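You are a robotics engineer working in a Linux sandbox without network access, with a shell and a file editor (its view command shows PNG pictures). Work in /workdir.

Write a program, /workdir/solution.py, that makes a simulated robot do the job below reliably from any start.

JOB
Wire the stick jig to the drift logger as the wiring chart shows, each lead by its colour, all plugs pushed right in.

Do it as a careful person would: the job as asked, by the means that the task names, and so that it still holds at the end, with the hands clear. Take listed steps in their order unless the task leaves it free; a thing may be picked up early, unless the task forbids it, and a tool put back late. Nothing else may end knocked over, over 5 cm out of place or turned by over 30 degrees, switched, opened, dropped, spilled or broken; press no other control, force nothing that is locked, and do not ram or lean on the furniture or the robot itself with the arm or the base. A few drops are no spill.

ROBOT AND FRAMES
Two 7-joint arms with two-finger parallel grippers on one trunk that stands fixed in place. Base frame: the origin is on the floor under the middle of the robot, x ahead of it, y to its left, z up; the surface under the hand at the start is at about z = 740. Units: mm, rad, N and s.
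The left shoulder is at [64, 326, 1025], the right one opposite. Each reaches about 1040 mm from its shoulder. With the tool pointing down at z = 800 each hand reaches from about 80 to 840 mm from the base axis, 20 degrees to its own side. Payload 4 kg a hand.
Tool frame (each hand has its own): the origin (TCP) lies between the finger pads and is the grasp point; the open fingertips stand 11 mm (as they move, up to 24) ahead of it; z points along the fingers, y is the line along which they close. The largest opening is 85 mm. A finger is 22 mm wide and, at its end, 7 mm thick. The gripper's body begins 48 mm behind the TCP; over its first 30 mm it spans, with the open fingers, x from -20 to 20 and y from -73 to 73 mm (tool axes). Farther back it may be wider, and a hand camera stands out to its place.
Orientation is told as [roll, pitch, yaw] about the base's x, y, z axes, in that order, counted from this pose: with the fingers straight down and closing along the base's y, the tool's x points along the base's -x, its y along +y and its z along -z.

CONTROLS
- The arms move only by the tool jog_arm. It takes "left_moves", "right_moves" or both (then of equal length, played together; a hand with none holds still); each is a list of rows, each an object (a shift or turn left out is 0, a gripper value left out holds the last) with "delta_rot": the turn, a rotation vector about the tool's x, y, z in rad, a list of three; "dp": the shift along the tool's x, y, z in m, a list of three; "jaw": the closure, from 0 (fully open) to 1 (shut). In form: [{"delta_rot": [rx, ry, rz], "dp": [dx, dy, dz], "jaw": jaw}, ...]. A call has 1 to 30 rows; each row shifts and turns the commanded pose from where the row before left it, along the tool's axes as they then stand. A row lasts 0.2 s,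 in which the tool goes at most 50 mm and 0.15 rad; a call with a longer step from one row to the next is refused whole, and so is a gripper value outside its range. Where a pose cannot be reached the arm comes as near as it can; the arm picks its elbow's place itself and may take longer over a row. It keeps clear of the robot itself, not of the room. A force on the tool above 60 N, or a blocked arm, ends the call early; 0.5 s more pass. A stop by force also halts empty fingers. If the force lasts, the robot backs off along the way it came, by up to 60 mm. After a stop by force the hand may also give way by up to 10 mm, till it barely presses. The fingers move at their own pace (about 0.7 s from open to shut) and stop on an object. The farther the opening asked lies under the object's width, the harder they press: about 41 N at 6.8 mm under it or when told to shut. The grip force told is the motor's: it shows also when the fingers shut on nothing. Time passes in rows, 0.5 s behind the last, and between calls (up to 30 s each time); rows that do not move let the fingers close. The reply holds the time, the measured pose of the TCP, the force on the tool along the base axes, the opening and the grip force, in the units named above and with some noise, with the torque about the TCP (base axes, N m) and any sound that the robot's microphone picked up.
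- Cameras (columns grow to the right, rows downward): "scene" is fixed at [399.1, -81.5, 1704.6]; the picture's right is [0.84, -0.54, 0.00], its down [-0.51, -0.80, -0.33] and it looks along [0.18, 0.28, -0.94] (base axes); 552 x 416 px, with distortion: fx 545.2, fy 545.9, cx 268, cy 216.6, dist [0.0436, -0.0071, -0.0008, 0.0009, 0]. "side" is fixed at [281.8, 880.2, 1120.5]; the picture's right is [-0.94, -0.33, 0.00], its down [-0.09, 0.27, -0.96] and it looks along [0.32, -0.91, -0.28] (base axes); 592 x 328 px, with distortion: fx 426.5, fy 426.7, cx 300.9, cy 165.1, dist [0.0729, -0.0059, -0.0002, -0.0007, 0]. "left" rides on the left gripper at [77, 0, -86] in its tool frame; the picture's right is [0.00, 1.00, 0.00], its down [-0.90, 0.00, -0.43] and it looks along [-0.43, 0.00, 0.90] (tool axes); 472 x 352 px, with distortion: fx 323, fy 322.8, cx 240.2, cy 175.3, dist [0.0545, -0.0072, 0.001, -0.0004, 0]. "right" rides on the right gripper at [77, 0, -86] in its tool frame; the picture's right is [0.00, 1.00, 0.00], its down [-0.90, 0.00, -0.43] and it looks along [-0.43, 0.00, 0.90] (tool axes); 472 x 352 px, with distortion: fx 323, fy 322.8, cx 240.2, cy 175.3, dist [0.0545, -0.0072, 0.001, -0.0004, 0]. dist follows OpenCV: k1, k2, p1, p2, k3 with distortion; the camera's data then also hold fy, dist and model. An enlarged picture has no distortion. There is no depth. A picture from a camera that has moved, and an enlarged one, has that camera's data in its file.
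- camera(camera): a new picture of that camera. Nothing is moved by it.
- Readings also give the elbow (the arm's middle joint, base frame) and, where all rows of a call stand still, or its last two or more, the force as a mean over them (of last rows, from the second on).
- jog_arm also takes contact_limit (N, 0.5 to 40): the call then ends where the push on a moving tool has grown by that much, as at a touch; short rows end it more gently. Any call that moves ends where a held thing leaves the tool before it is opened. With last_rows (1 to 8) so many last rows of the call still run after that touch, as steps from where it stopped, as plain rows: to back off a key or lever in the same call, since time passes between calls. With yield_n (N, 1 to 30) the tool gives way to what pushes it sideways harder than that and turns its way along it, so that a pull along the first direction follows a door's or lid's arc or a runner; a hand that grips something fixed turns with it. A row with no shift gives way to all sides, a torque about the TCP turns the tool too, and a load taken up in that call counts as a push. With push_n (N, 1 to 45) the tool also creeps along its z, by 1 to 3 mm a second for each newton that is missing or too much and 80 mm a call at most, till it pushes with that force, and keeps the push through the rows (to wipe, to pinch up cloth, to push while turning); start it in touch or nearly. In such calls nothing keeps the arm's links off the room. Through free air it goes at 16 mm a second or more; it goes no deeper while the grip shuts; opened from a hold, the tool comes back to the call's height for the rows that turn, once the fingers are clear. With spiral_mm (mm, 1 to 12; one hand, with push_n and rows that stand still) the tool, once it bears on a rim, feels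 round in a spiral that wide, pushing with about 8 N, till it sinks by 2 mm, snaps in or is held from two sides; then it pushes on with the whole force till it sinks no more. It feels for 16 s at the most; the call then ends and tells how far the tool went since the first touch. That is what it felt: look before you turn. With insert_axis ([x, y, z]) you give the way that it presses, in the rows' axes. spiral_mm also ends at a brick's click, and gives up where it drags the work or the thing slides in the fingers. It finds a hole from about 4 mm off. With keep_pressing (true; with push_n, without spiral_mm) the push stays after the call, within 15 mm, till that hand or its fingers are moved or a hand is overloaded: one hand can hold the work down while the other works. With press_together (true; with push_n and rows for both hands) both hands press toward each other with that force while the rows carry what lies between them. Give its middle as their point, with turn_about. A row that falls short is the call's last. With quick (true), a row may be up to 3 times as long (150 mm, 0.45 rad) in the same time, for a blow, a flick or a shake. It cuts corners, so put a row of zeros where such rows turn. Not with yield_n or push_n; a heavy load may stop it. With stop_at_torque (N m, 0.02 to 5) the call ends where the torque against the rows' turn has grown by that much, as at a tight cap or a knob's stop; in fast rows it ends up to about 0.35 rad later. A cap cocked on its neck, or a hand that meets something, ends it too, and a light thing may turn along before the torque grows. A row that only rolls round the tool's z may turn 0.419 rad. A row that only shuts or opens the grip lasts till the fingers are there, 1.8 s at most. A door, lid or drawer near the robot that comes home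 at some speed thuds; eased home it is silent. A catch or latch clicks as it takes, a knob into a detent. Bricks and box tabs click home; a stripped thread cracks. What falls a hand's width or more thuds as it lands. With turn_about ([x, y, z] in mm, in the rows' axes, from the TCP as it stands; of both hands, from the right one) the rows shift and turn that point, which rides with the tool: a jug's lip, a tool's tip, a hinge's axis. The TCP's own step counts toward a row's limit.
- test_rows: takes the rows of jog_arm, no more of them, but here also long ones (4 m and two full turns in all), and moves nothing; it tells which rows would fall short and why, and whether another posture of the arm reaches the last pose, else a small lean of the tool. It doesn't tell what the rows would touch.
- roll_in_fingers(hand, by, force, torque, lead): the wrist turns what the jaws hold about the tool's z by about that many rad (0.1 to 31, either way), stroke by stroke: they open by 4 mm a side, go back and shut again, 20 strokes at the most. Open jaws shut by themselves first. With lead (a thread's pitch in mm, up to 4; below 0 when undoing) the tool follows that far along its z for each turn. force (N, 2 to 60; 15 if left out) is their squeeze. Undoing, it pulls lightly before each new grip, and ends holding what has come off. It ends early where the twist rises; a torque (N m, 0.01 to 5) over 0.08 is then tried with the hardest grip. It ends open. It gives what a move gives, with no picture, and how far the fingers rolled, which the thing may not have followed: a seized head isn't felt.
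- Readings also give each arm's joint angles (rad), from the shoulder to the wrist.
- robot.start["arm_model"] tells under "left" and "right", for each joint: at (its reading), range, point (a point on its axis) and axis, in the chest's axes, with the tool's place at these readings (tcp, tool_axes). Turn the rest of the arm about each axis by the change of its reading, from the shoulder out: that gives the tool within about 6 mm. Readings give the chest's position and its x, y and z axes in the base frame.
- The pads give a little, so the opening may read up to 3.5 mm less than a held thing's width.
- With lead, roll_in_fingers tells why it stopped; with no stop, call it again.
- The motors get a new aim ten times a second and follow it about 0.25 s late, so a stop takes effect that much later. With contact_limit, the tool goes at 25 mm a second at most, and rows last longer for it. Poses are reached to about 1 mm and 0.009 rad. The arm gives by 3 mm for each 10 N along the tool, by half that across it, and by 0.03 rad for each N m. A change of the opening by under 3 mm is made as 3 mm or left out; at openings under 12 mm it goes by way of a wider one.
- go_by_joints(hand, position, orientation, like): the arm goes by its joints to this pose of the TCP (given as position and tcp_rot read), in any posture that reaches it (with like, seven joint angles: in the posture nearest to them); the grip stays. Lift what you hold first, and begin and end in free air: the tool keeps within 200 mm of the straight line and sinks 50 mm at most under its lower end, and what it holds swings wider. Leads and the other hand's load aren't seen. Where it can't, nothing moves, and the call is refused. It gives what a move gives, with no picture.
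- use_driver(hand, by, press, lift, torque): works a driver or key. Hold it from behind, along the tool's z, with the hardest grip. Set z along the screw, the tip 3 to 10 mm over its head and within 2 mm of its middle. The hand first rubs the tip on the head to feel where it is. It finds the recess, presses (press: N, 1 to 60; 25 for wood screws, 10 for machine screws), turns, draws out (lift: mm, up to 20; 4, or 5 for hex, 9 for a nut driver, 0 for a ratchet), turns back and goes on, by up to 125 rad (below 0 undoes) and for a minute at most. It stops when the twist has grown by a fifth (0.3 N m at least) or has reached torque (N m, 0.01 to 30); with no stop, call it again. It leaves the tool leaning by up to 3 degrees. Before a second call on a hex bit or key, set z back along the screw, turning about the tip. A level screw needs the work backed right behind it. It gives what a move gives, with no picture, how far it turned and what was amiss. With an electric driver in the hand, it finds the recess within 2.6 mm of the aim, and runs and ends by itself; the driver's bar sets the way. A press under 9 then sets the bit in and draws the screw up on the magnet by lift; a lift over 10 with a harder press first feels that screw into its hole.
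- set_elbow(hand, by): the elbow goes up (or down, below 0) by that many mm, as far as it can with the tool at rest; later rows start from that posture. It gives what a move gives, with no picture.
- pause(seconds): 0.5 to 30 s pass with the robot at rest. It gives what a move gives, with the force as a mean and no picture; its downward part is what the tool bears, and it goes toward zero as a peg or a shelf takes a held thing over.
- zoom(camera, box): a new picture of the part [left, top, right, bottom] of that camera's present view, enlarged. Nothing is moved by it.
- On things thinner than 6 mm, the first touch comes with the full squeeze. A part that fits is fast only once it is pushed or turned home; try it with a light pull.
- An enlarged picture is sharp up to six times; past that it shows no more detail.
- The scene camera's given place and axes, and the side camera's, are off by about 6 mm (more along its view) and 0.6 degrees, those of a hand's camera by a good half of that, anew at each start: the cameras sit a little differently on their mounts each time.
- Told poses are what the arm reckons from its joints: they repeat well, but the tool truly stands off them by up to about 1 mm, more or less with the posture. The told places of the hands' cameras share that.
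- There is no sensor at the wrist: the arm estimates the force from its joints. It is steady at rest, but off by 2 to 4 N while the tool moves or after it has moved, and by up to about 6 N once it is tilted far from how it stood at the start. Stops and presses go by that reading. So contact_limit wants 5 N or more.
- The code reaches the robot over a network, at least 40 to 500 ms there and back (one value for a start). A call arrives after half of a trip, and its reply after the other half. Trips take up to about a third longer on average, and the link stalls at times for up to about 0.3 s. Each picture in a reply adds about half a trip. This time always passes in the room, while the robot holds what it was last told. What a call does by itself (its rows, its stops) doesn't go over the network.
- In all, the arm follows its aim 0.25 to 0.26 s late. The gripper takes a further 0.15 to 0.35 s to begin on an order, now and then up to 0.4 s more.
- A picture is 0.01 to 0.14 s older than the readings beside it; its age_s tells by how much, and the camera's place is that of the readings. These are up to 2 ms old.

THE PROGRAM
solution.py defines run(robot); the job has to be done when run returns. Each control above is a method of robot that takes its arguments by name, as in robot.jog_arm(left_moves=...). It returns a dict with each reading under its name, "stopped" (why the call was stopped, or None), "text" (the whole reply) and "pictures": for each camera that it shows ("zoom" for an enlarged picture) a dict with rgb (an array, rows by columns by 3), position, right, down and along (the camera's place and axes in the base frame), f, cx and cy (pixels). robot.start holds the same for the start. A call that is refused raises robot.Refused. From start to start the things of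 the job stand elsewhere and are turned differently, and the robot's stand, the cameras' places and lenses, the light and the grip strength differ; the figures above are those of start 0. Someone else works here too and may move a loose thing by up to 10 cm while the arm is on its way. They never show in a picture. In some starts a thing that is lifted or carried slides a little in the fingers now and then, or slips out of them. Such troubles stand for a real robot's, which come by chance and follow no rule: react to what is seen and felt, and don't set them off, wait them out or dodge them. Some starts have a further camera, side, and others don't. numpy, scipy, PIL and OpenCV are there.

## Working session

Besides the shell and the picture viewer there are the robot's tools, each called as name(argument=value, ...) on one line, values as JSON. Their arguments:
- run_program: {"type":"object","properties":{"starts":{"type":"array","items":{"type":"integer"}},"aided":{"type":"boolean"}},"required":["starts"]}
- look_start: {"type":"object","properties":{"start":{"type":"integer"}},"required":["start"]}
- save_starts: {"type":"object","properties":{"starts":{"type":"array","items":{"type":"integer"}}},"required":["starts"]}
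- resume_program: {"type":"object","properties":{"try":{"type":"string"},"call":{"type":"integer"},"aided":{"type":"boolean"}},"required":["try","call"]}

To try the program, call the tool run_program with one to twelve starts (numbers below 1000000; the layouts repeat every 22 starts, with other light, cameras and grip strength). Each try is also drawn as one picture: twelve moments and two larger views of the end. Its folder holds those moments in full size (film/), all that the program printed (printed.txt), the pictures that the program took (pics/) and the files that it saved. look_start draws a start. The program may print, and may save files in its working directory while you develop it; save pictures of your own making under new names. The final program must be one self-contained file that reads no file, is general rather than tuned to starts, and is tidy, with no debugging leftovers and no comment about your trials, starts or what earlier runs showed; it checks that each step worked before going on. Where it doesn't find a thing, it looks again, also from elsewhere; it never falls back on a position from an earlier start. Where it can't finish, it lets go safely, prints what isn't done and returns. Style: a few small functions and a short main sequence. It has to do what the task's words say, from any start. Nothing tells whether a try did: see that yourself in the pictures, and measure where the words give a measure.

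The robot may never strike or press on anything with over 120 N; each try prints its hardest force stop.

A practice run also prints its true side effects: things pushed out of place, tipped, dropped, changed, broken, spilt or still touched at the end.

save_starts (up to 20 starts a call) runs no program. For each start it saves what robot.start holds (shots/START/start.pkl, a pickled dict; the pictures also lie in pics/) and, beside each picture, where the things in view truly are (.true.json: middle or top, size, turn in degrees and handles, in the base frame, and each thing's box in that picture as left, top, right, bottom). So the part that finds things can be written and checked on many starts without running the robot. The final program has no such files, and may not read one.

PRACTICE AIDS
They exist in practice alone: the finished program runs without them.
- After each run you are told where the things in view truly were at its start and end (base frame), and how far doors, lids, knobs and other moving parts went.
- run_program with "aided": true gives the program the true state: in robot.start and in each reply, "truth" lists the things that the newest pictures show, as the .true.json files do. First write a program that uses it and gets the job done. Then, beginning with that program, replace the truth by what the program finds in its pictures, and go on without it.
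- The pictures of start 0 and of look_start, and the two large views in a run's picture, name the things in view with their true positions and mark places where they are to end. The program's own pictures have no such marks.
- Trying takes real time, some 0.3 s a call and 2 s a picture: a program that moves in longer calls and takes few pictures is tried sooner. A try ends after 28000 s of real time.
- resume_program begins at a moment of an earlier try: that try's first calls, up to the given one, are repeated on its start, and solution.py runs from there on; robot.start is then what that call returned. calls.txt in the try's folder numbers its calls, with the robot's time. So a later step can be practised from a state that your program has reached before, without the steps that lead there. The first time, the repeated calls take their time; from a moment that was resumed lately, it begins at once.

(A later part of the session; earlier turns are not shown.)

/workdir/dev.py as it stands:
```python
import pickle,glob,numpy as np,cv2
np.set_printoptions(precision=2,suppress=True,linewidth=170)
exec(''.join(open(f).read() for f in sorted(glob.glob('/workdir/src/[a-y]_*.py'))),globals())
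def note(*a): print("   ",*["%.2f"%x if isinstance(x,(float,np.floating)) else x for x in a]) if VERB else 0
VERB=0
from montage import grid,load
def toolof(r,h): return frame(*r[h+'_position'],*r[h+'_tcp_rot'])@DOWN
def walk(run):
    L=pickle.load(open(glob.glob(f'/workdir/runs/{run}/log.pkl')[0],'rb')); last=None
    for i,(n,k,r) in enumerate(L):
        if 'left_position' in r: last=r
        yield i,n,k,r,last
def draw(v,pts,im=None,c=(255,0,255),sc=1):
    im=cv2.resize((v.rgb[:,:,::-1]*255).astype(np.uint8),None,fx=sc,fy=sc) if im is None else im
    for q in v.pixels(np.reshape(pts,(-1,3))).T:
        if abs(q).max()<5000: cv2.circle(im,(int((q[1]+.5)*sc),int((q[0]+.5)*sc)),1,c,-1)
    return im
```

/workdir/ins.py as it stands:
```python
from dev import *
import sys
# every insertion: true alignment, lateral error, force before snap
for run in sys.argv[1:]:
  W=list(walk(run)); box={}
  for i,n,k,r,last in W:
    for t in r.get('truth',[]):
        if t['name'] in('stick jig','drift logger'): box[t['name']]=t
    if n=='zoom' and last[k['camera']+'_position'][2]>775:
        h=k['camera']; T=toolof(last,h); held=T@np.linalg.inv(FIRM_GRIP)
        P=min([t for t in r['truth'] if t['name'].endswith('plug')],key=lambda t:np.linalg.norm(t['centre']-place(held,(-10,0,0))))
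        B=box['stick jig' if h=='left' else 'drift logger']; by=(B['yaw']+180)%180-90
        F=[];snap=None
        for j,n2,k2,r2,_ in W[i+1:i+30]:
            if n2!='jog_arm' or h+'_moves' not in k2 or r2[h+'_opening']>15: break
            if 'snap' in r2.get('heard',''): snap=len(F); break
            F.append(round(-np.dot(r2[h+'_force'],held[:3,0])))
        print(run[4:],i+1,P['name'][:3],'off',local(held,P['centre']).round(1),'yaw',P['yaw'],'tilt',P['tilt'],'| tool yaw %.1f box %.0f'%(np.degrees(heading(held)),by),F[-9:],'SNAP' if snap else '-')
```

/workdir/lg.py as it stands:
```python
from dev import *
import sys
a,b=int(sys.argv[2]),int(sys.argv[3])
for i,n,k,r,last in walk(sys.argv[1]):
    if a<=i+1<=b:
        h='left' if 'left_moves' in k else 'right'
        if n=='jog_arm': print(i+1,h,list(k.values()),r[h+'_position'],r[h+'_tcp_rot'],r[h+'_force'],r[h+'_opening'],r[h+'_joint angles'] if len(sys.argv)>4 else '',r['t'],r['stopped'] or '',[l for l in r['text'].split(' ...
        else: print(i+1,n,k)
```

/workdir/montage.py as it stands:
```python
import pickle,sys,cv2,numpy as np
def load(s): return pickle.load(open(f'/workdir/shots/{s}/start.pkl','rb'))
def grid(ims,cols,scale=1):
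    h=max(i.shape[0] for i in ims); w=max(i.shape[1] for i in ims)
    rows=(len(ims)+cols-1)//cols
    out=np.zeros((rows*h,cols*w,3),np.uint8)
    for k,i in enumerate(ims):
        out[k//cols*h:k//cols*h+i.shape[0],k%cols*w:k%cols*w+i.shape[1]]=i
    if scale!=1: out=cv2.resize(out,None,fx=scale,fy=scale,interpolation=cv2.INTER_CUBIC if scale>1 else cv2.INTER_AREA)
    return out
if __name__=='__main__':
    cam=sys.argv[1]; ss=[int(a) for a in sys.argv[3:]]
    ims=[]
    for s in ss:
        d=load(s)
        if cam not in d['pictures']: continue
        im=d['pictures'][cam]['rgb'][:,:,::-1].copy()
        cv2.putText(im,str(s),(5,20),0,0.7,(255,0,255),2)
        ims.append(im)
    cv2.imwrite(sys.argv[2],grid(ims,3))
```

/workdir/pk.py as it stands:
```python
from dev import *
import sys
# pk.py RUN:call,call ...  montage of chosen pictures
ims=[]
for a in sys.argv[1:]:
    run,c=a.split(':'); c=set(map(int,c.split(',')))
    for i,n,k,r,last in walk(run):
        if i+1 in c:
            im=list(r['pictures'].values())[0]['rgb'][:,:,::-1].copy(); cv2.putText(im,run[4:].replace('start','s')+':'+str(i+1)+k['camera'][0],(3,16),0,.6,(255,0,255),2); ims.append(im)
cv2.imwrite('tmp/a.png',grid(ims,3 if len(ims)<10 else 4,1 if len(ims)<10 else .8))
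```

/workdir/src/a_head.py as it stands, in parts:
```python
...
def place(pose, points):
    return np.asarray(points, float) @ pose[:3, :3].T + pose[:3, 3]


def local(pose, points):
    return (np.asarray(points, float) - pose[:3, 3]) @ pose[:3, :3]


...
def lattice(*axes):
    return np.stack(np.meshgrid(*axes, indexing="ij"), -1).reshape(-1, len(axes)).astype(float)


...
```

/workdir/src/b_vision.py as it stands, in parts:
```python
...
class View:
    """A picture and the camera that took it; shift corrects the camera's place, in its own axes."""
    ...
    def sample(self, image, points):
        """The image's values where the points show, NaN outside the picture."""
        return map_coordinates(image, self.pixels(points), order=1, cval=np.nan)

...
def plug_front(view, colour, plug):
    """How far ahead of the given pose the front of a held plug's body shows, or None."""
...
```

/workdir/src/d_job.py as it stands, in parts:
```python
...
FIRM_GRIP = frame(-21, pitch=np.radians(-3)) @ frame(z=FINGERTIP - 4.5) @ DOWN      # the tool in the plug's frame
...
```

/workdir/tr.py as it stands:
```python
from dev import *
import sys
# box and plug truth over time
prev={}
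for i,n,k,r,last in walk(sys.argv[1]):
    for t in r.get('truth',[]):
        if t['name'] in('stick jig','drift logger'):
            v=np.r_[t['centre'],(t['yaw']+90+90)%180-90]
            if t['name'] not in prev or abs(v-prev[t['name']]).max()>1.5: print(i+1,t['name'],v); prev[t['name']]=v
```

```bash
cd /workdir
grep -v -E ' (park|shift|bear|before|ring) ' runs/017_start48/notes.txt | cut -c1-200 | sed -n 24,40p; python3 lg.py 017_start48 96 104 | cut -c1-140; grep -v -E ' (park|shift|bear|before|ring) ' runs/017_start63/notes.txt | cut -c1-200 | tail -22|head -14;  python3 pk.py 017_start48:96,98,108 017_start59:171,173,175 017_start63:329,334,339 2>&1 | tail -1; python3 lg.py 017_start63 324 340 | grep -E 'camera'; python3 lg.py 017_start59 165 183 | grep -E 'camera';python3 lg.py 017_start48 90 110 | grep -E 'camera'
```

```text
 79 depth 5.80 [-6.   1.1  1.1]
 85 home snap [ 0.2  0.1 -0.2]
 92 jig 1.00 [700.2 118.5   0.2]
 92 gap jig 2 1.14 0.73 0.74 2.43
 94 jig 0.53 [700.7 118.8   0.1]
 96 plug blue [668.2 182.3 746. ] 95.83
 96 relocate blue [-42.   0.] [-6.  8. 21.]
 99 down [-1.7  0.5 -0.5]
103 stopped left stopped in row 2 (left hand): the held thing left the tool; the commanded pose is now the measured one
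103 SETBACK the left hand was stopped: stopped in row 2 (left hand): the held thing left the tool; the commanded pose is now the measured one
107 jig 0.52 [700.7 119.1  -0. ]
109 plug blue [684.4 187.6 746. ] 84.88
109 SETBACK there is no room to take the blue plug
113 jig 0.52 [700.6 118.6   0.2]
115 plug blue [684.6 187.4 746. ] 84.53
115 SETBACK there is no room to take the blue plug
119 jig 0.53 [700.2 119.2  -0.3]
96 camera {'camera': 'left'}
97 left [3] [635.3, 173.0, 837.1] [-0.358, 0.001, 1.674] [1.3, -0.9, 0.1] 21.2  146.2  ["left joints allow a turn about the tool's z of: [2.
98 left [3] [651.3, 174.1, 795.3] [-0.346, -0.003, 1.674] [-0.8, -0.6, 0.6] 21.2  147.5  ["left joints allow a turn about the tool's z of: [
99 left [8, 8] [660.2, 177.1, 767.7] [-0.347, -0.003, 1.674] [-0.1, -1.7, 1.1] 21.2  150.6  ["left joints allow a turn about the tool's z of
100 left [1] [660.5, 176.0, 768.0] [-0.347, -0.002, 1.674] [-0.9, -1.4, 1.6] 11.5  151.9  ["left joints allow a turn about the tool's z of: 
101 left [3] [651.4, 175.1, 790.4] [-0.346, -0.003, 1.674] [0.5, -1.0, 0.0] 11.5  153.2  ["left joints allow a turn about the tool's z of: [
102 left [3] [651.0, 173.2, 824.5] [-0.344, 0.004, 1.665] [0.6, -4.7, -4.2] 11.3  154.4  ["left joints allow a turn about the tool's z of: [
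103 left [2] [620.4, 177.2, 828.2] [-0.354, -0.002, 1.676] [1.1, -0.1, 0.7] 0.0  155.5 stopped in row 2 (left hand): the held thing left the
104 left [1] [620.5, 177.3, 828.2] [-0.353, -0.002, 1.677] [-0.1, 0.2, -0.2] 22.1  156.8  ["left joints allow a turn about the tool's z of: 
394 SETBACK the green plug does not sit right in the fingers
398 logger 0.37 [698.3 -46.2  -0.5]
400 plug green [ 508.8 -178.2  746. ] -94.69
403 down [-0.1  0.3 -0.7]
405 ahead -11.80 11.8
409 down [-0.4  0.6  0.4]
411 ahead None 11.5
411 SETBACK the green plug does not sit right in the fingers
415 logger 0.39 [698.3 -46.   -0.6]
417 plug green [ 507.9 -179.   746. ] -96.41
420 down [0.2 0.1 0.3]
422 ahead -11.70 11.8
426 down [ 0.6 -0.5 -0.3]
428 ahead None 11.5
IndexError: list index out of range
325 camera {'camera': 'right'}
327 camera {'camera': 'right'}
329 camera {'camera': 'right'}
334 zoom {'camera': 'right', 'box': [133, 180, 347, 340]}
340 zoom {'camera': 'right', 'box': [133, 180, 347, 340]}
165 camera {'camera': 'left'}
171 camera {'camera': 'right'}
173 camera {'camera': 'right'}
175 camera {'camera': 'right'}
177 camera {'camera': 'right'}
179 camera {'camera': 'right'}
181 camera {'camera': 'right'}
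183 camera {'camera': 'right'}
92 camera {'camera': 'left'}
94 camera {'camera': 'left'}
96 camera {'camera': 'left'}
107 camera {'camera': 'left'}
109 camera {'camera': 'left'}
```

```bash
cd /workdir && python3 pk.py 017_start48:96,107,109 017_start59:171,173,175 017_start63:329,334,340; grep -E 'ahead|plug green' runs/017_start63/notes.txt | sed -n 8,16p
```

```text
297 ahead 0.70 11.8
329 plug green [ 513.1 -178.2  746. ] -90.28
334 ahead -11.80 11.8
340 ahead None 11.5
346 plug green [ 512.4 -178.3  746. ] -91.84
351 ahead -11.60 11.8
357 ahead -6.20 11.5
364 plug green [ 510.4 -179.1  746. ] -93.57
369 ahead -11.80 11.8
```

View /workdir/tmp/a.png

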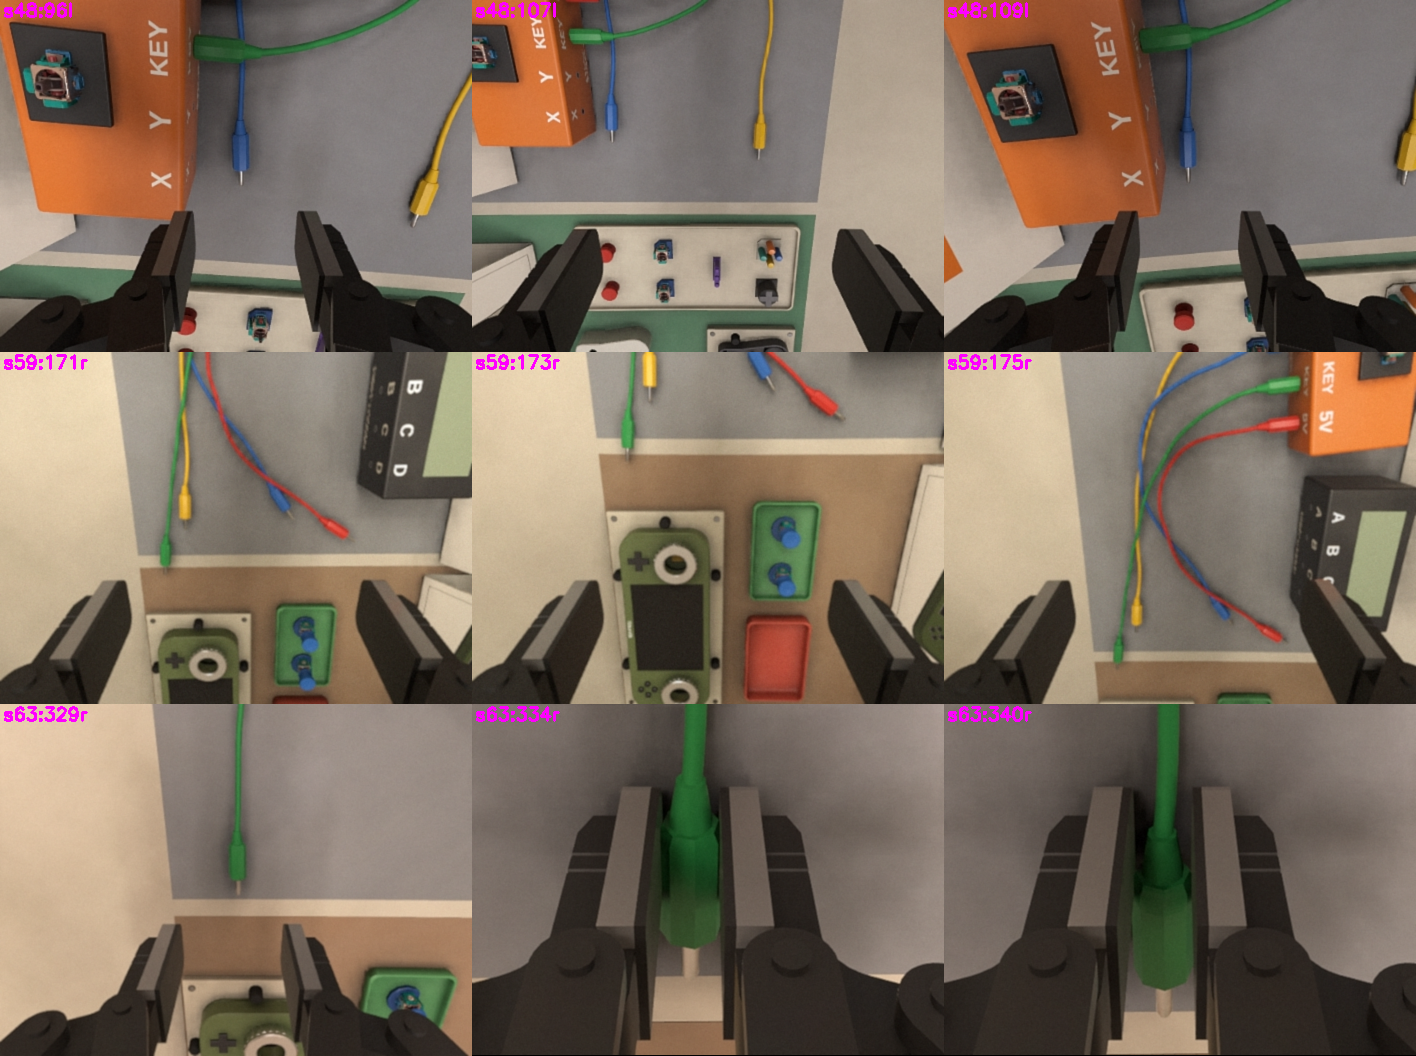

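```bash
cd /workdir && cat > cache.py <<'E'
# caches calibrated pictures with truth: cache/RUN.pkl = [(call,kind,hand,picture,shift,truth,tool,opening)]
from dev import *
import sys,os,re
os.makedirs('cache',exist_ok=True)
for d in sorted(glob.glob('runs/01[6-9]_*')+glob.glob('runs/0[2-9]*_*')):
    run=d[5:]
    if os.path.exists(f'cache/{run}.pkl') or not os.path.exists(d+'/log.pkl'): continue
    S=[np.array(m.split(),float) for m in re.findall(r'shift \[(.*?)\]',open(d+'/notes.txt').read())]
    if len(S)<2: continue
    sh={'right':S[0],'left':S[-1]}; out=[]
    for i,n,k,r,last in walk(run):
        if n in('camera','zoom'):
            h=k['camera']; out.append((i+1,n,h,list(r['pictures'].values())[0],sh[h],r.get('truth',[]),toolof(last,h),last[h+'_opening']))
    pickle.dump(out,open(f'cache/{run}.pkl','wb'))
E
python3 cache.py; cat >> dev.py <<'E'
def cached(pat='*'):
    for f in sorted(glob.glob(f'/workdir/cache/{pat}.pkl')):
        for e in pickle.load(open(f,'rb')): yield (f.split('/')[-1][:-4],)+e
E
cat > t17.py <<'E'
from dev import *
import collections
D=collections.defaultdict(list)
for run,i,n,h,p,sh,T,tool,op in cached():
    if n!='zoom' or not T: continue
    held=tool@np.linalg.inv(FIRM_GRIP)
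    P=min([t for t in T if t['name'].endswith('plug')],key=lambda t:np.linalg.norm(t['centre']-place(held,(-10,0,0))))
    c=P['name'].split()[0]; off=local(held,P['centre'])[0]+10
    if abs(off)>5: continue
    v=View(p,sh); pts=place(held,lattice(off+np.arange(-6,-2),np.arange(-3,3.1),[3]))
    H,S,V=[v.sample(a,pts) for a in((v.hue+60)%360-60,v.saturation,v.value)]
    where='table' if tool[2,3]<775 else h
    a=plug_front(v,c,held)
    D[c,where].append([np.median(H),np.median(S),np.median(V),np.nan if a is None else a-off,np.nan if a is None else a])
for k in sorted(D):
    A=np.array(D[k]); print(k,len(A),'min',np.nanmin(A,0),'med',np.nanmedian(A,0),'max',np.nanmax(A,0))
E
python3 t17.py
```

```text
('blue', 'left') 11 min [213.57   0.52   0.29   0.7   -1.3 ] med [217.49   0.61   0.72   2.18   1.4 ] max [219.25   0.64   0.88   2.6    2.8 ]
('blue', 'right') 10 min [214.92   0.62   0.46   0.54   0.3 ] med [216.05   0.68   0.65   1.93   1.65] max [216.63   0.71   0.86   3.59   2.7 ]
('blue', 'table') 21 min [214.31   0.42   0.28  -0.11  -1.2 ] med [217.17   0.55   0.5    1.58   1.2 ] max [219.79   0.6    0.68   2.77   2.2 ]
('green', 'left') 12 min [103.58   0.53   0.2    0.82  -0.8 ] med [127.97   0.57   0.49   2.26   1.85] max [134.92   0.61   0.69   4.19   2.6 ]
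('green', 'right') 8 min [116.98   0.5    0.21   1.08   0.1 ] med [133.53   0.58   0.41   2.42   2.1 ] max [137.39   0.6    0.68   5.36   3.1 ]
('green', 'table') 33 min [100.16   0.27   0.2  -12.53 -12.  ] med [116.19   0.45   0.3    1.41   0.8 ] max [133.72   0.52   0.77   3.75   2.7 ]
('red', 'left') 12 min [3.24 0.74 0.43 1.07 0.1 ] med [4.33 0.78 0.72 2.21 1.1 ] max [6.11 0.81 0.96 3.59 3.2 ]
('red', 'right') 12 min [ 2.17  0.67  0.27  0.07 -0.3 ] med [3.89 0.75 0.6  2.57 1.4 ] max [6.49 0.8  0.72 4.28 3.6 ]
('red', 'table') 24 min [ 1.56  0.48  0.33 -0.3  -0.6 ] med [5.84 0.65 0.57 1.7  0.9 ] max [8.16 0.73 0.88 2.8  3.6 ]
('yellow', 'left') 11 min [38.64  0.59  0.4   1.3  -0.7 ] med [44.96  0.81  0.78  1.98  1.1 ] max [51.21  0.84  1.    4.91  2.8 ]
('yellow', 'right') 11 min [41.38  0.75  0.35  0.56 -1.3 ] med [46.19  0.83  0.77  2.03  1.2 ] max [48.98  0.87  0.97  4.29  2.3 ]
('yellow', 'table') 22 min [36.45  0.56  0.34  0.31 -0.9 ] med [42.09  0.77  0.63  1.57  0.7 ] max [44.93  0.8   0.93  4.57  3.1 ]
```

```bash
cd /workdir && cat > st.py <<'E'
import re,glob,sys,numpy as np
np.set_printoptions(precision=1,suppress=True,linewidth=170)
R={0:[],1:[]}
for f in sorted(glob.glob(f'runs/{sys.argv[1]}*/notes.txt')):
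    t=open(f).read(); n=0
    for l in t.split('\n'):
        w=l.split()
        if len(w)<3: continue
        vec=lambda:np.array(re.search(r'\[(.*?)\]',l).group(1).split(),float)
        if w[1]=='slid': sl=np.nan if w[2]=='None' else float(w[2])
        if w[1]=='ring': q=float(w[2]); rg=vec()
        if w[1]=='depth': d=float(w[2])
        if w[1]=='bear' and 'snap' not in l and abs(vec()[0])>6: F=vec()[0]; side=w[2]=='right'
        if w[1] in('spiral','trouble') or (w[1]=='home' and w[2]!='snap'): print(f[5:-10],l[:90])
        if w[1]=='home' and w[2]=='snap': R[side].append(np.r_[sl,q,rg[:2],d,vec()])
for s in R:
    A=np.array(R[s]); print('slid q ringxy depth homexyz',len(A)); print(np.array([np.nanmin(A,0),np.nanmedian(A,0),np.nanmax(A,0)]))
E
python3 st.py 017; python3 ins.py $(ls runs | grep 017) | awk '{print $(NF-1)}' | tr -d ']' | sort -n | uniq -c | tr '\n' ';'; grep -h ' gap ' runs/017*/notes.txt | awk '{print $5}' | sort -n | sed -n '1p;$p'; grep -h ' gap ' runs/017*/notes.txt | awk '{print $7}' | sort -n | head -3; python3 - <<'E'
import os; os.chdir('/workdir')
from dev import *
for d in sorted(glob.glob('runs/017*')):
    run=d[5:]; W=list(walk(run)); lg=[t for i,n,k,r,l in W for t in r.get('truth',[]) if t['name']=='drift logger'][0]['centre'][1]+103
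    print(run,lg,min((round(r['right_elbow'][1]-lg),i) for i,n,k,r,l in W if 'right_elbow' in r),max((round(r['left_elbow'][1]-lg),i) for i,n,k,r,l in W if 'right_elbow' in r))
E
for r in $(ls runs | grep 017); do python3 tr.py $r | tail -n +3; done
```

```text
017_start44  82 spiral 8.39 [-3.6 -0.5  0.1] 93, -0.485, 0.363, -0.466]
017_start49  61 spiral 5.12 [-6.9  1.5  0.4] 3]
017_start49 290 spiral 6.62 [-5.4 -0.1  0.1] -0.524]
017_start52 189 spiral 5.01 [-7.   0.4  1.2] 0.524]
017_start52 200 home  [-6.9  0.4  0.5]
017_start52 305 spiral 9.29 [-2.7  0.7  0.4] 189, 0.627, 0.89, 2.777]
017_start54 242 spiral 5.66 [-6.3 -0.6  0.5] the right tool went since the first touch: [8.0, -1.5, 0.
017_start54 253 home  [-5.7 -0.7  0.3]
017_start54 290 spiral 7.47 [-4.5 -0.3  0.1] -0.524]
017_start63 229 home  [-4.   1.3 -1.5]
017_start64  81 spiral 8.97 [-3.  -1.9 -0.3] ]
017_start64 216 spiral 4.15 [-7.9 -2.2  0.2] 0.524]
017_start64 228 home  [-5.8 -1.1 -0.5]
017_start64 264 spiral 4.37 [-7.6 -2.3  0.9] -0.524]
017_start64 302 spiral 3.62 [-8.4 -3.5  1.5] 0.524]
017_start64 337 spiral 5.34 [-6.7 -2.4  0.4] 6, 0.667, 0.932, 2.731]
slid q ringxy depth homexyz 34
[[-0.6  0.5 -4.3 -6.  -2.  -1.6 -1.5 -0.9]
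 [ 0.1  0.6  0.2 -2.   5.3 -0.1 -0.2 -0.1]
 [ 1.1  0.7  4.3  1.3  6.3  1.4  1.3  0.5]]
slid q ringxy depth homexyz 27
[[-1.   0.5 -2.1 -0.9 -5.  -2.3 -2.6 -1.1]
 [ 0.5  0.6 -0.8  1.   4.5  0.2  0.1  0.2]
 [ 2.1  0.7  1.5  3.1  6.1  4.5  1.5  2.5]]
      1 0;      1 1;      1 3;      1 4;      3 9;     10 11;      8 12;     10 13;      9 14;      5 15;      5 16;      1 17;      2 18;      3 19;      1 22;-0.62
1.75
0.56
0.66
0.66
017_start44 155.0 (-635, 326) (492, 160)
017_start48 55.0 (-414, 144) (491, 89)
017_start49 105.0 (-613, 330) (501, 164)
017_start50 5.0 (-575, 335) (550, 175)
017_start52 55.0 (-606, 312) (523, 143)
017_start54 55.0 (-602, 332) (533, 155)
017_start59 155.0 (-515, 1) (491, 162)
017_start63 55.0 (-579, 319) (527, 158)
017_start64 55.0 (-592, 345) (554, 184)
```

```bash
cd /workdir && cat mk.sh && wc -l src/*.py && cat src/a_head.py src/b_vision.py
```

```text
cd /workdir; cat src/[a-z]_*.py > solution.py; python3 -c "import solution"
   75 src/a_head.py
  227 src/b_vision.py
  102 src/c_hand.py
  424 src/d_job.py
   23 src/z_dev.py
  851 total
"""Wires the stick jig to the drift logger as the wiring chart shows.

For each plug one hand takes it and pushes it in while the other holds the loose box down.
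Units are mm, rad and N. A pose is a 4 x 4 matrix in the base frame. The frame of a plug lies in
the middle of its body's front, that of a box amid its row of sockets; x points the way a plug goes in.
"""
import itertools
from collections import namedtuple

import cv2
import numpy as np
from scipy.ndimage import map_coordinates
from scipy.spatial.transform import Rotation

TABLE = 740.0
PLUG_RADIUS, PIN, CABLE_RADIUS = 6.0, 12.0, 2.0
BOX_DEPTH, BOX_WIDTH, BOX_HEIGHT = 76.0, 144.0, 66.0
SOCKET_HEIGHT, SOCKET_PITCH = 33.8, 31.0
BOX_TOP = BOX_HEIGHT - SOCKET_HEIGHT
LEADS = ("red", "yellow", "green", "blue")
HUES = {"red": (2, 10, 0.40), "yellow": (46, 13, 0.45), "green": (126, 22, 0.28),
        "blue": (217, 22, 0.36), "orange": (22, 9, 0.48)}          # hue, its tolerance, least saturation
FINGERTIP = 24.0                                                    # ahead of the TCP, jaws nearly shut
HOLD_FORCE, PUSH_FORCE = 33.0, 23.0
GIVE = 0.35                                                         # of the arm, in mm/N
EASY_POSTURE = [-0.3, 0.3, -0.4, 1.8, 0.1, 1.15, 1.3]
UP = np.array([0.0, 0.0, 1.0])


class Setback(Exception):
    """A step did not work out."""


# ---------------------------------------------------------------- geometry

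def frame(x=0.0, y=0.0, z=0.0, roll=0.0, pitch=0.0, yaw=0.0):
    pose = np.eye(4)
    pose[:3, :3] = Rotation.from_euler("xyz", [roll, pitch, yaw]).as_matrix()
    pose[:3, 3] = x, y, z
    return pose


DOWN = frame(pitch=np.pi)


def place(pose, points):
    return np.asarray(points, float) @ pose[:3, :3].T + pose[:3, 3]


def local(pose, points):
    return (np.asarray(points, float) - pose[:3, 3]) @ pose[:3, :3]


def heading(pose):
    return np.arctan2(pose[1, 0], pose[0, 0])


def gap(first, second):
    """Distance and angle between two poses."""
    step = np.linalg.inv(first) @ second
    return np.linalg.norm(step[:3, 3]), Rotation.from_matrix(step[:3, :3]).magnitude()


def lattice(*axes):
    return np.stack(np.meshgrid(*axes, indexing="ij"), -1).reshape(-1, len(axes)).astype(float)


def spread(points, spots, height):
    """The points of a level thing as they lie at each spot (x, y, heading)."""
    x, y, turn = spots.T[:, :, None]
    u, v, w = points.reshape(-1, 3).T
    cos, sin = np.cos(turn), np.sin(turn)
    moved = np.stack(np.broadcast_arrays(x + cos * u - sin * v, y + sin * u + cos * v, height + w), -1)
    return moved.reshape(len(spots), *points.shape)


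# ---------------------------------------------------------------- seeing

class View:
    """A picture and the camera that took it; shift corrects the camera's place, in its own axes."""

    def __init__(self, picture, shift=(0.0, 0.0, 0.0)):
        self.axes = np.array([picture[key] for key in ("right", "down", "along")], float)
        self.eye = np.array(picture["position"], float) + np.array(shift) @ self.axes
        self.lens = picture["f"], picture.get("fy", picture["f"]), picture["cx"], picture["cy"]
        self.dist = picture.get("dist", (0.0,) * 5)
        self.rgb = cv2.GaussianBlur(np.asarray(picture["rgb"], np.float32) / 255, (0, 0), 0.7)
        self.hue, self.saturation, self.value = cv2.split(cv2.cvtColor(self.rgb, cv2.COLOR_RGB2HSV))
        self.light = np.log(self.rgb.mean(2) + 0.06)

    def colour(self, name):
        """How surely each pixel has that colour, from 0 to 1."""
        hue, tolerance, least = HUES[name]
        off = abs((self.hue - hue + 180) % 360 - 180)
        return (np.clip((tolerance - off) / 4 + 0.5, 0, 1) * np.clip((self.saturation - least) / 0.2 + 0.5, 0, 1)
                * (self.value > 0.1))

    def pixels(self, points):
        x, y, depth = np.moveaxis((points - self.eye) @ self.axes.T, -1, 0)
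        x, y = x / np.maximum(depth, 1), y / np.maximum(depth, 1)
        r2 = np.minimum(x * x + y * y, 2)
        k1, k2, p1, p2 = self.dist[:4]
        swell = 1 + k1 * r2 + k2 * r2 * r2 + 2 * (p1 * y + p2 * x)
        fx, fy, cx, cy = self.lens
        return np.array([cy + fy * (y * swell + p1 * r2), cx + fx * (x * swell + p2 * r2)])

    def sample(self, image, points):
        """The image's values where the points show, NaN outside the picture."""
        return map_coordinates(image, self.pixels(points), order=1, cval=np.nan)

    def thick(self, image, points):
        """Whether the image marks something wider than a cable at the points."""
        steps = 3.5 * np.array([[1, 0, 0], [-1, 0, 0], [0, 1, 0], [0, -1, 0], [0, 0, 0]])
        return np.min([self.sample(image, points + step) for step in steps], 0) > 0.4

    def contrast(self, image, pairs):
        """Mean step of the image from the outer to the inner point of the pairs (..., n, 2, 3)."""
        values = self.sample(image, pairs)
        return np.nan_to_num(np.clip(values[..., 0] - values[..., 1], -1, 1)).mean(-1)


def edge(start, end, outward, count):
    """Pairs of points that straddle a straight edge."""
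    return np.linspace(start, end, count)[:, None] + np.outer([-1, 1], outward)


def climb(score, guess, steps, margins):
    """Refines a guess on ever finer grids; score(guesses, margin) rates many guesses at once."""
    moves = lattice(*[np.arange(-2, 3) if step else [0] for step in steps]) * steps
    for margin in margins:
        for scale in (0.6, 0.2):
            guesses = guess + moves * margin * scale
            scores = score(guesses, margin)
            guess = np.average(guesses, 0, np.exp((scores - scores.max()) / 0.01))
    return guess, scores.max()


def best_of(score, guesses, margin):
    scores = np.concatenate([score(part, margin) for part in np.array_split(guesses, len(guesses) // 4000 + 1)])
    order = np.argsort(-scores)
    return guesses[order], scores[order]


def camera_shift(view, tool, opening):
    """How far the hand's camera sits from its told place, from the outline of the open pads."""
    def score(shifts, margin):
        half = np.concatenate([edge((9.5, 1.5, 10), (9.5, 6, 10), np.array([0.7, 0, 0.7]) * margin, 5),
                               edge((6, 0, 11), (-6, 0, 11), (0, -margin, 0), 8),
                               edge((-11, 0, 5), (-11, 0, -18), np.array([-0.7, -0.7, 0]) * margin, 12),
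                               edge((11, 8, 6), (11, 8, 1), np.array([0.7, 0.7, 0]) * margin, 3)]) + (0, opening / 2, 0)
        pairs = place(tool, np.concatenate([half, half * (1, -1, 1)]))
        return -view.contrast(shade, pairs - (shifts @ view.axes)[:, None, None])

    shade = view.rgb.mean(2) ** 2
    shade = np.minimum(shade / np.median(shade), 1)
    guess = best_of(score, lattice(*[np.arange(-12, 12.1, 1.5)] * 3), 2.0)[0][0]
    shift, quality = climb(score, guess, (1, 1, 1), (2.0, 1.0, 0.5))
    note('shift', shift, quality)
    return shift if quality > 0.35 else None


def plug_outline(eye, margin):
    """Edge pairs of a plug's body, boot and the start of its cable, as seen from eye (plug frame)."""
    girth = PLUG_RADIUS * np.hypot(1, eye[1] / eye[2])
    front = PLUG_RADIUS * (-0.5 if eye[0] > 0 else 0.5)
    half = np.concatenate([edge((-3, girth, 0), (-23, girth, 0), (0, margin, 0), 6),
                           edge((0, 1, front), (0, 3, front), (margin, 0, 0), 3)])
    tail = np.array([[(x, max(radius - margin, 0), 0), (x, radius * girth / PLUG_RADIUS + margin, 0)]
                     for x, radius in ((-30, 3.6), (-34, 2.9), (-39, 2.0), (-44, 2.0))])
    half = np.concatenate([half, tail])
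    return np.concatenate([half, half * (1, -1, 1)])


def fit_plug(view, image, guess, height, margins=(3.0, 1.5, 0.8)):
    eye = local(frame(guess[0], guess[1], height, yaw=guess[2]), view.eye)
    spot, quality = climb(lambda spots, margin: view.contrast(image, spread(plug_outline(eye, margin), spots, height)),
                          guess, (1, 1, 0.05), margins)
    return frame(spot[0], spot[1], height, yaw=spot[2]), quality


def find_plugs(view, colour):
    """Poses of the plugs of that colour, taken as lying on the table."""
    image, height = view.colour(colour), TABLE + PLUG_RADIUS
    points = lattice(np.arange(200, 820, 3), view.eye[1] + np.arange(-420, 420, 3), [height])
    points = points[view.thick(image, points)]
    turns = np.radians(np.arange(0, 360, 15))
    spots = np.concatenate([points * (1, 1, 0) + (13 * np.cos(turn), 13 * np.sin(turn), turn) for turn in turns])
    spots, scores = best_of(lambda part, margin: view.contrast(image, spread(plug_outline(UP, margin), part, height)), spots, 3.5)
    spots, plugs = spots[scores > 0.5], []
    while len(spots):
        plug, quality = fit_plug(view, image, spots[0], height)
        if quality > 0.6:
            plugs.append(plug)
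        spots = spots[np.linalg.norm(spots[:, :2] - spots[0, :2], axis=1) > 18]
    return plugs


def trace_cable(view, colour, plug):
    """Poses along the cable behind a plug, as far as it shows."""
    image, turns, poses = view.colour(colour), np.radians(np.arange(-36, 37, 3)), []
    pose = plug @ frame(-40, 0, CABLE_RADIUS - PLUG_RADIUS)
    for _ in range(14):
        ways = [pose @ frame(yaw=turn) for turn in turns]
        fits = [np.mean(np.nan_to_num(view.sample(image, place(way, lattice(np.arange(-18, 0), [-1, 0, 1], [0]))))) for way in ways]
        if max(fits) < 0.4:
            break
        pose = ways[int(np.argmax(fits))] @ frame(-12)
        poses.append(pose)
    return poses


def plug_front(view, colour, plug):
    """How far ahead of the given pose the front of a held plug's body shows, or None."""
    shifts = np.arange(-12, 12, 0.2)
    pairs = edge((0, -3, 3), (0, 3, 3), (1.2, 0, 0), 7) + np.outer(shifts, (1, 0, 0))[:, None, None]
    scores = view.contrast(view.colour(colour), place(plug, pairs))
    best = shifts[scores > scores.max() - 0.1]
    return best.mean() if scores.max() > 0.4 and np.ptp(best) < 5 else None


def find_socket(view, socket):
    """The socket's pose, bettered by the light ring round its hole, or None."""
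    turns = np.radians(np.arange(0, 360, 20))
    circle = np.c_[0 * turns, np.cos(turns), np.sin(turns)]
    pairs = np.concatenate([np.stack([2.75 * circle, radius * circle], 1) for radius in (1.7, 3.8)])
    image = np.log(view.rgb[..., 2] + 0.04)

    def score(spots, margin):
        return view.contrast(image, spread(pairs, spots, socket[2, 3]))

    spots = place(socket, lattice(np.arange(-7, 7, 0.4), np.arange(-7, 7, 0.4), [0])) * (1, 1, 0) + heading(socket) * UP
    spot, quality = climb(score, best_of(score, spots, 0)[0][0], (1, 1, 0), (0.4,))
    note('ring', quality, local(socket, (spot[0], spot[1], socket[2, 3])))
    return frame(spot[0], spot[1], socket[2, 3], yaw=spot[2]) if quality > 0.15 else None


def rectangle(near, far, half, heights, margin):
    """Edge pairs of a level rectangle; heights are those of its near, far, left and right side."""
    return np.concatenate([edge((near, -0.85 * half, heights[0]), (near, 0.85 * half, heights[0]), (-margin, 0, 0), 8),
                           edge((far, -0.85 * half, heights[1]), (far, 0.85 * half, heights[1]), (margin, 0, 0), 8),
                           edge((near + 5, half, heights[2]), (far - 5, half, heights[2]), (0, margin, 0), 5),
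                           edge((near + 5, -half, heights[3]), (far - 5, -half, heights[3]), (0, -margin, 0), 5)])


def jig_outline(eye, margin):
    """The orange box's silhouette as seen from eye (box frame), and the dark plate on its top."""
    seen = eye[0] < 0, eye[0] > BOX_DEPTH, eye[1] > BOX_WIDTH / 2, eye[1] < -BOX_WIDTH / 2
    body = rectangle(2, BOX_DEPTH - 1, BOX_WIDTH / 2 - 0.8, np.where(seen, -SOCKET_HEIGHT, BOX_TOP), margin)
    return np.concatenate([body, rectangle(33, 68, 19.4, [BOX_TOP + 1] * 4, margin)[::2, ::-1]])


def logger_outline(eye, margin):
    """The pale display on the black box's top."""
    return rectangle(29.2, 66.2, 52.4, [BOX_TOP] * 4, margin)


def find_box(view, name):
    """Pose of the jig or the logger, or None."""
    red, green, blue = np.moveaxis(np.log(view.rgb + 0.01), -1, 0)
    if name == "jig":
        image, outline = view.colour("orange"), jig_outline
        marks = image
    else:
        image, outline = view.light, logger_outline
        marks = ((abs(2 * green - red - blue - 0.33) < 0.15) & (view.value > 0.22)).astype(np.float32)
    height, eye = TABLE + SOCKET_HEIGHT, np.array([1.0, 0.0, 1.0])

    def score(spots, margin):
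        return view.contrast(image, spread(outline(eye, margin), spots, height))

    spots = lattice(np.arange(540, 780, 6), view.eye[1] + np.arange(-420, 420, 6), np.radians(np.arange(-42, 43, 7)))
    patches = spread(lattice([42, 56], [-44, -30, 30, 44], [BOX_TOP]), spots, height)
    spots = spots[(view.sample(marks, patches) > 0.5).sum(1) >= 6]
    if not len(spots):
        return None
    spot = best_of(score, spots, 5.0)[0][0]
    eye = local(frame(spot[0], spot[1], height, yaw=spot[2]), view.eye)
    spot, quality = climb(score, spot, (1, 1, 0.015), (8.0, 4.0, 2.5))
    spot, _ = climb(score, spot, (1, 1, 0.015), (1.2,))
    note(name, quality, spot * (1, 1, 57.3))
    return frame(spot[0], spot[1], height, yaw=spot[2]) if quality > 0.5 else None


def colours_at_panel(view, panels):
    """The colours of the chart's lines where they meet a panel, from its top row down, or None."""
    lines = {colour: view.colour(colour) > 0.5 for colour in LEADS}
    count, labels, stats, _ = cv2.connectedComponentsWithStats(panels.astype(np.uint8))
    for label in range(1, count):
        if stats[label, cv2.CC_STAT_AREA] > 2000:
            away = cv2.distanceTransform((labels != label).astype(np.uint8), cv2.DIST_L2, 3)
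            rows = {colour: np.nonzero(line & (away > 3) & (away < 20))[0] for colour, line in lines.items()}
            if all(len(found) > 25 and np.ptp(found) < 16 for found in rows.values()):
                return sorted(LEADS, key=lambda colour: np.median(rows[colour]) * -view.axes[1, 2])
    return None


def read_chart(view):
    """For each box the colours that belong in its sockets, from left to right, or None."""
    chart = {"jig": colours_at_panel(view, view.colour("orange") > 0.5),
             "logger": colours_at_panel(view, view.value < 0.5 * np.median(view.value))}
    return chart if all(chart.values()) else None
```

```bash
cd /workdir && cat src/c_hand.py src/z_dev.py
```

```text
# ---------------------------------------------------------------- a hand

class Hand:
    def __init__(self, robot, name):
        self.robot, self.name, self.side = robot, name, 1 if name == "left" else -1
        self.reply, self.camera_shift, self.idle_force, self.heard = robot.start, np.zeros(3), np.zeros(3), ""

    def reading(self, key):
        return np.array(self.reply[f"{self.name}_{key}"], float)

    @property
    def pose(self):
        return frame(*self.reading("position"), *self.reading("tcp_rot")) @ DOWN

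    def look(self):
        return View(self.robot.camera(camera=self.name)["pictures"][self.name], self.camera_shift)

    def look_between_fingers(self):
        return View(self.robot.zoom(camera=self.name, box=[133, 180, 347, 340])["pictures"]["zoom"], self.camera_shift)

    def jog(self, rows, **options):
        """Plays the rows; tells why they were stopped, if they were."""
        for first in range(0, len(rows), 30):
            self.reply = self.robot.jog_arm(**{f"{self.name}_moves": rows[first:first + 30]}, **options)
            self.heard += str(self.reply.get("heard", ""))
            if self.reply["stopped"]:
                note('stopped', self.name, self.reply["stopped"])
                return self.reply["stopped"]
        return None

    def open_to(self, width):
        self.jog([{"jaw": 1 - width / 85}])
        return self.reading("opening")

    def head_for(self, goal, step=40.0, width=None, **options):
        start = self.pose
        turn = Rotation.from_matrix(start[:3, :3].T @ goal[:3, :3]).as_rotvec()
        shift = local(start, goal[:3, 3])
        count = int(max(np.linalg.norm(shift) / step, np.linalg.norm(turn) / 0.13)) + 1
        jaw = {} if width is None else {"jaw": 1 - width / 85}
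        rows = [{"dp": (Rotation.from_rotvec(-turn * row / count).apply(shift) / count / 1000).tolist(),
                 "delta_rot": (turn / count).tolist(), **jaw} for row in range(count)]
        return self.jog(rows, **options)

    def go(self, goal, step=40.0, width=None, within=6.0):
        """Moves through free air and checks that the pose was reached."""
        for _ in range(3):
            stopped = self.head_for(goal, step, width)
            if stopped:
                raise Setback(f"the {self.name} hand was stopped: {stopped}")
            distance, angle = gap(self.pose, goal)
            if distance < within and angle < 0.02 + within / 200:
                return
            note('short', self.name, distance, angle)
        if distance > within + 2 or angle > 0.06:
            raise Setback(f"the {self.name} hand cannot reach {goal[:3, 3].round()}")

    def look_from(self, goal):
        """A view with open fingers, from as near that pose as the arm comes."""
        stopped = self.head_for(goal, width=85)
        if stopped:
            raise Setback(f"the {self.name} hand was stopped: {stopped}")
        return self.look()

    def nudge(self, shift, step=4.0, **options):
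        """Shifts the aim along the base axes, also while the hand bears on something."""
        count = int(np.linalg.norm(shift) / step) + 1
        return self.jog([{"dp": (shift @ self.pose[:3, :3] / count / 1000).tolist()}] * count, **options)

    def tare(self):
        self.idle_force, self.heard = self.reading("force"), ""

    def bear(self, force, until=None):
        """Shifts the aim, by 22 mm at most, till the hand pushes with that force or that sound is heard."""
        moved = np.zeros(3)
        for _ in range(10):
            missing = force + self.reading("force") - self.idle_force
            moved += GIVE * missing
            done = np.linalg.norm(missing) < 3 or (until and until in self.heard)
            if done or np.linalg.norm(moved) > 22 or self.nudge(GIVE * missing):
                break
        note('bear', self.name, _, force - missing, self.reading("position"))

    def rise(self, height):
        if self.pose[2, 3] < TABLE + height - 3:
            self.head_for(frame(z=TABLE + height - self.pose[2, 3]) @ self.pose, 25)

    def park(self):
        """Goes aside, into a posture that leaves every joint room."""
        x, y, z, yaw = 420, 50 + 340 * self.side, TABLE + 260, self.side * np.pi / 2
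        aside = frame(x, y, z, yaw=yaw) @ DOWN
        if gap(self.pose, aside)[0] < 5:
            return
        self.rise(170)
        self.head_for(aside)
        try:
            self.reply = self.robot.go_by_joints(hand=self.name, position=[x, y, z], orientation=[0, 0, yaw], like=EASY_POSTURE)
        except self.robot.Refused as e:
            note('refused', e)
        note('park', self.name, self.reading("joint angles"))



import pickle, traceback
_LOG, _NOTES = [], []
np.set_printoptions(precision=1, suppress=True, linewidth=200)
def note(*a):
    _NOTES.append('%3d ' % len(_LOG) + ' '.join('%.2f' % x if isinstance(x, (float, np.floating)) else str(x) for x in a))
class _Spy:
    def __init__(s, robot): s._r = robot; s.start = robot.start; s.Refused = robot.Refused
    def __getattr__(s, name):
        def call(**k):
            r = getattr(s._r, name)(**k)
            _LOG.append((name, {a: (len(b) if 'moves' in a else b) for a, b in k.items()}, dict(r)))
            return r
        return call
_run = run
def run(robot):
    try:
        _run(_Spy(robot))
    except Exception:
        print(traceback.format_exc()[-700:])
    pickle.dump(_LOG, open('log.pkl', 'wb')); open('notes.txt', 'w').write('\n'.join(_NOTES) + '\n')
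    print(len(_LOG), 'calls;', '; '.join(n.replace('SETBACK ','').replace('the ','')[:44] for n in _NOTES if 'SETBACK' in n)[:260])
```

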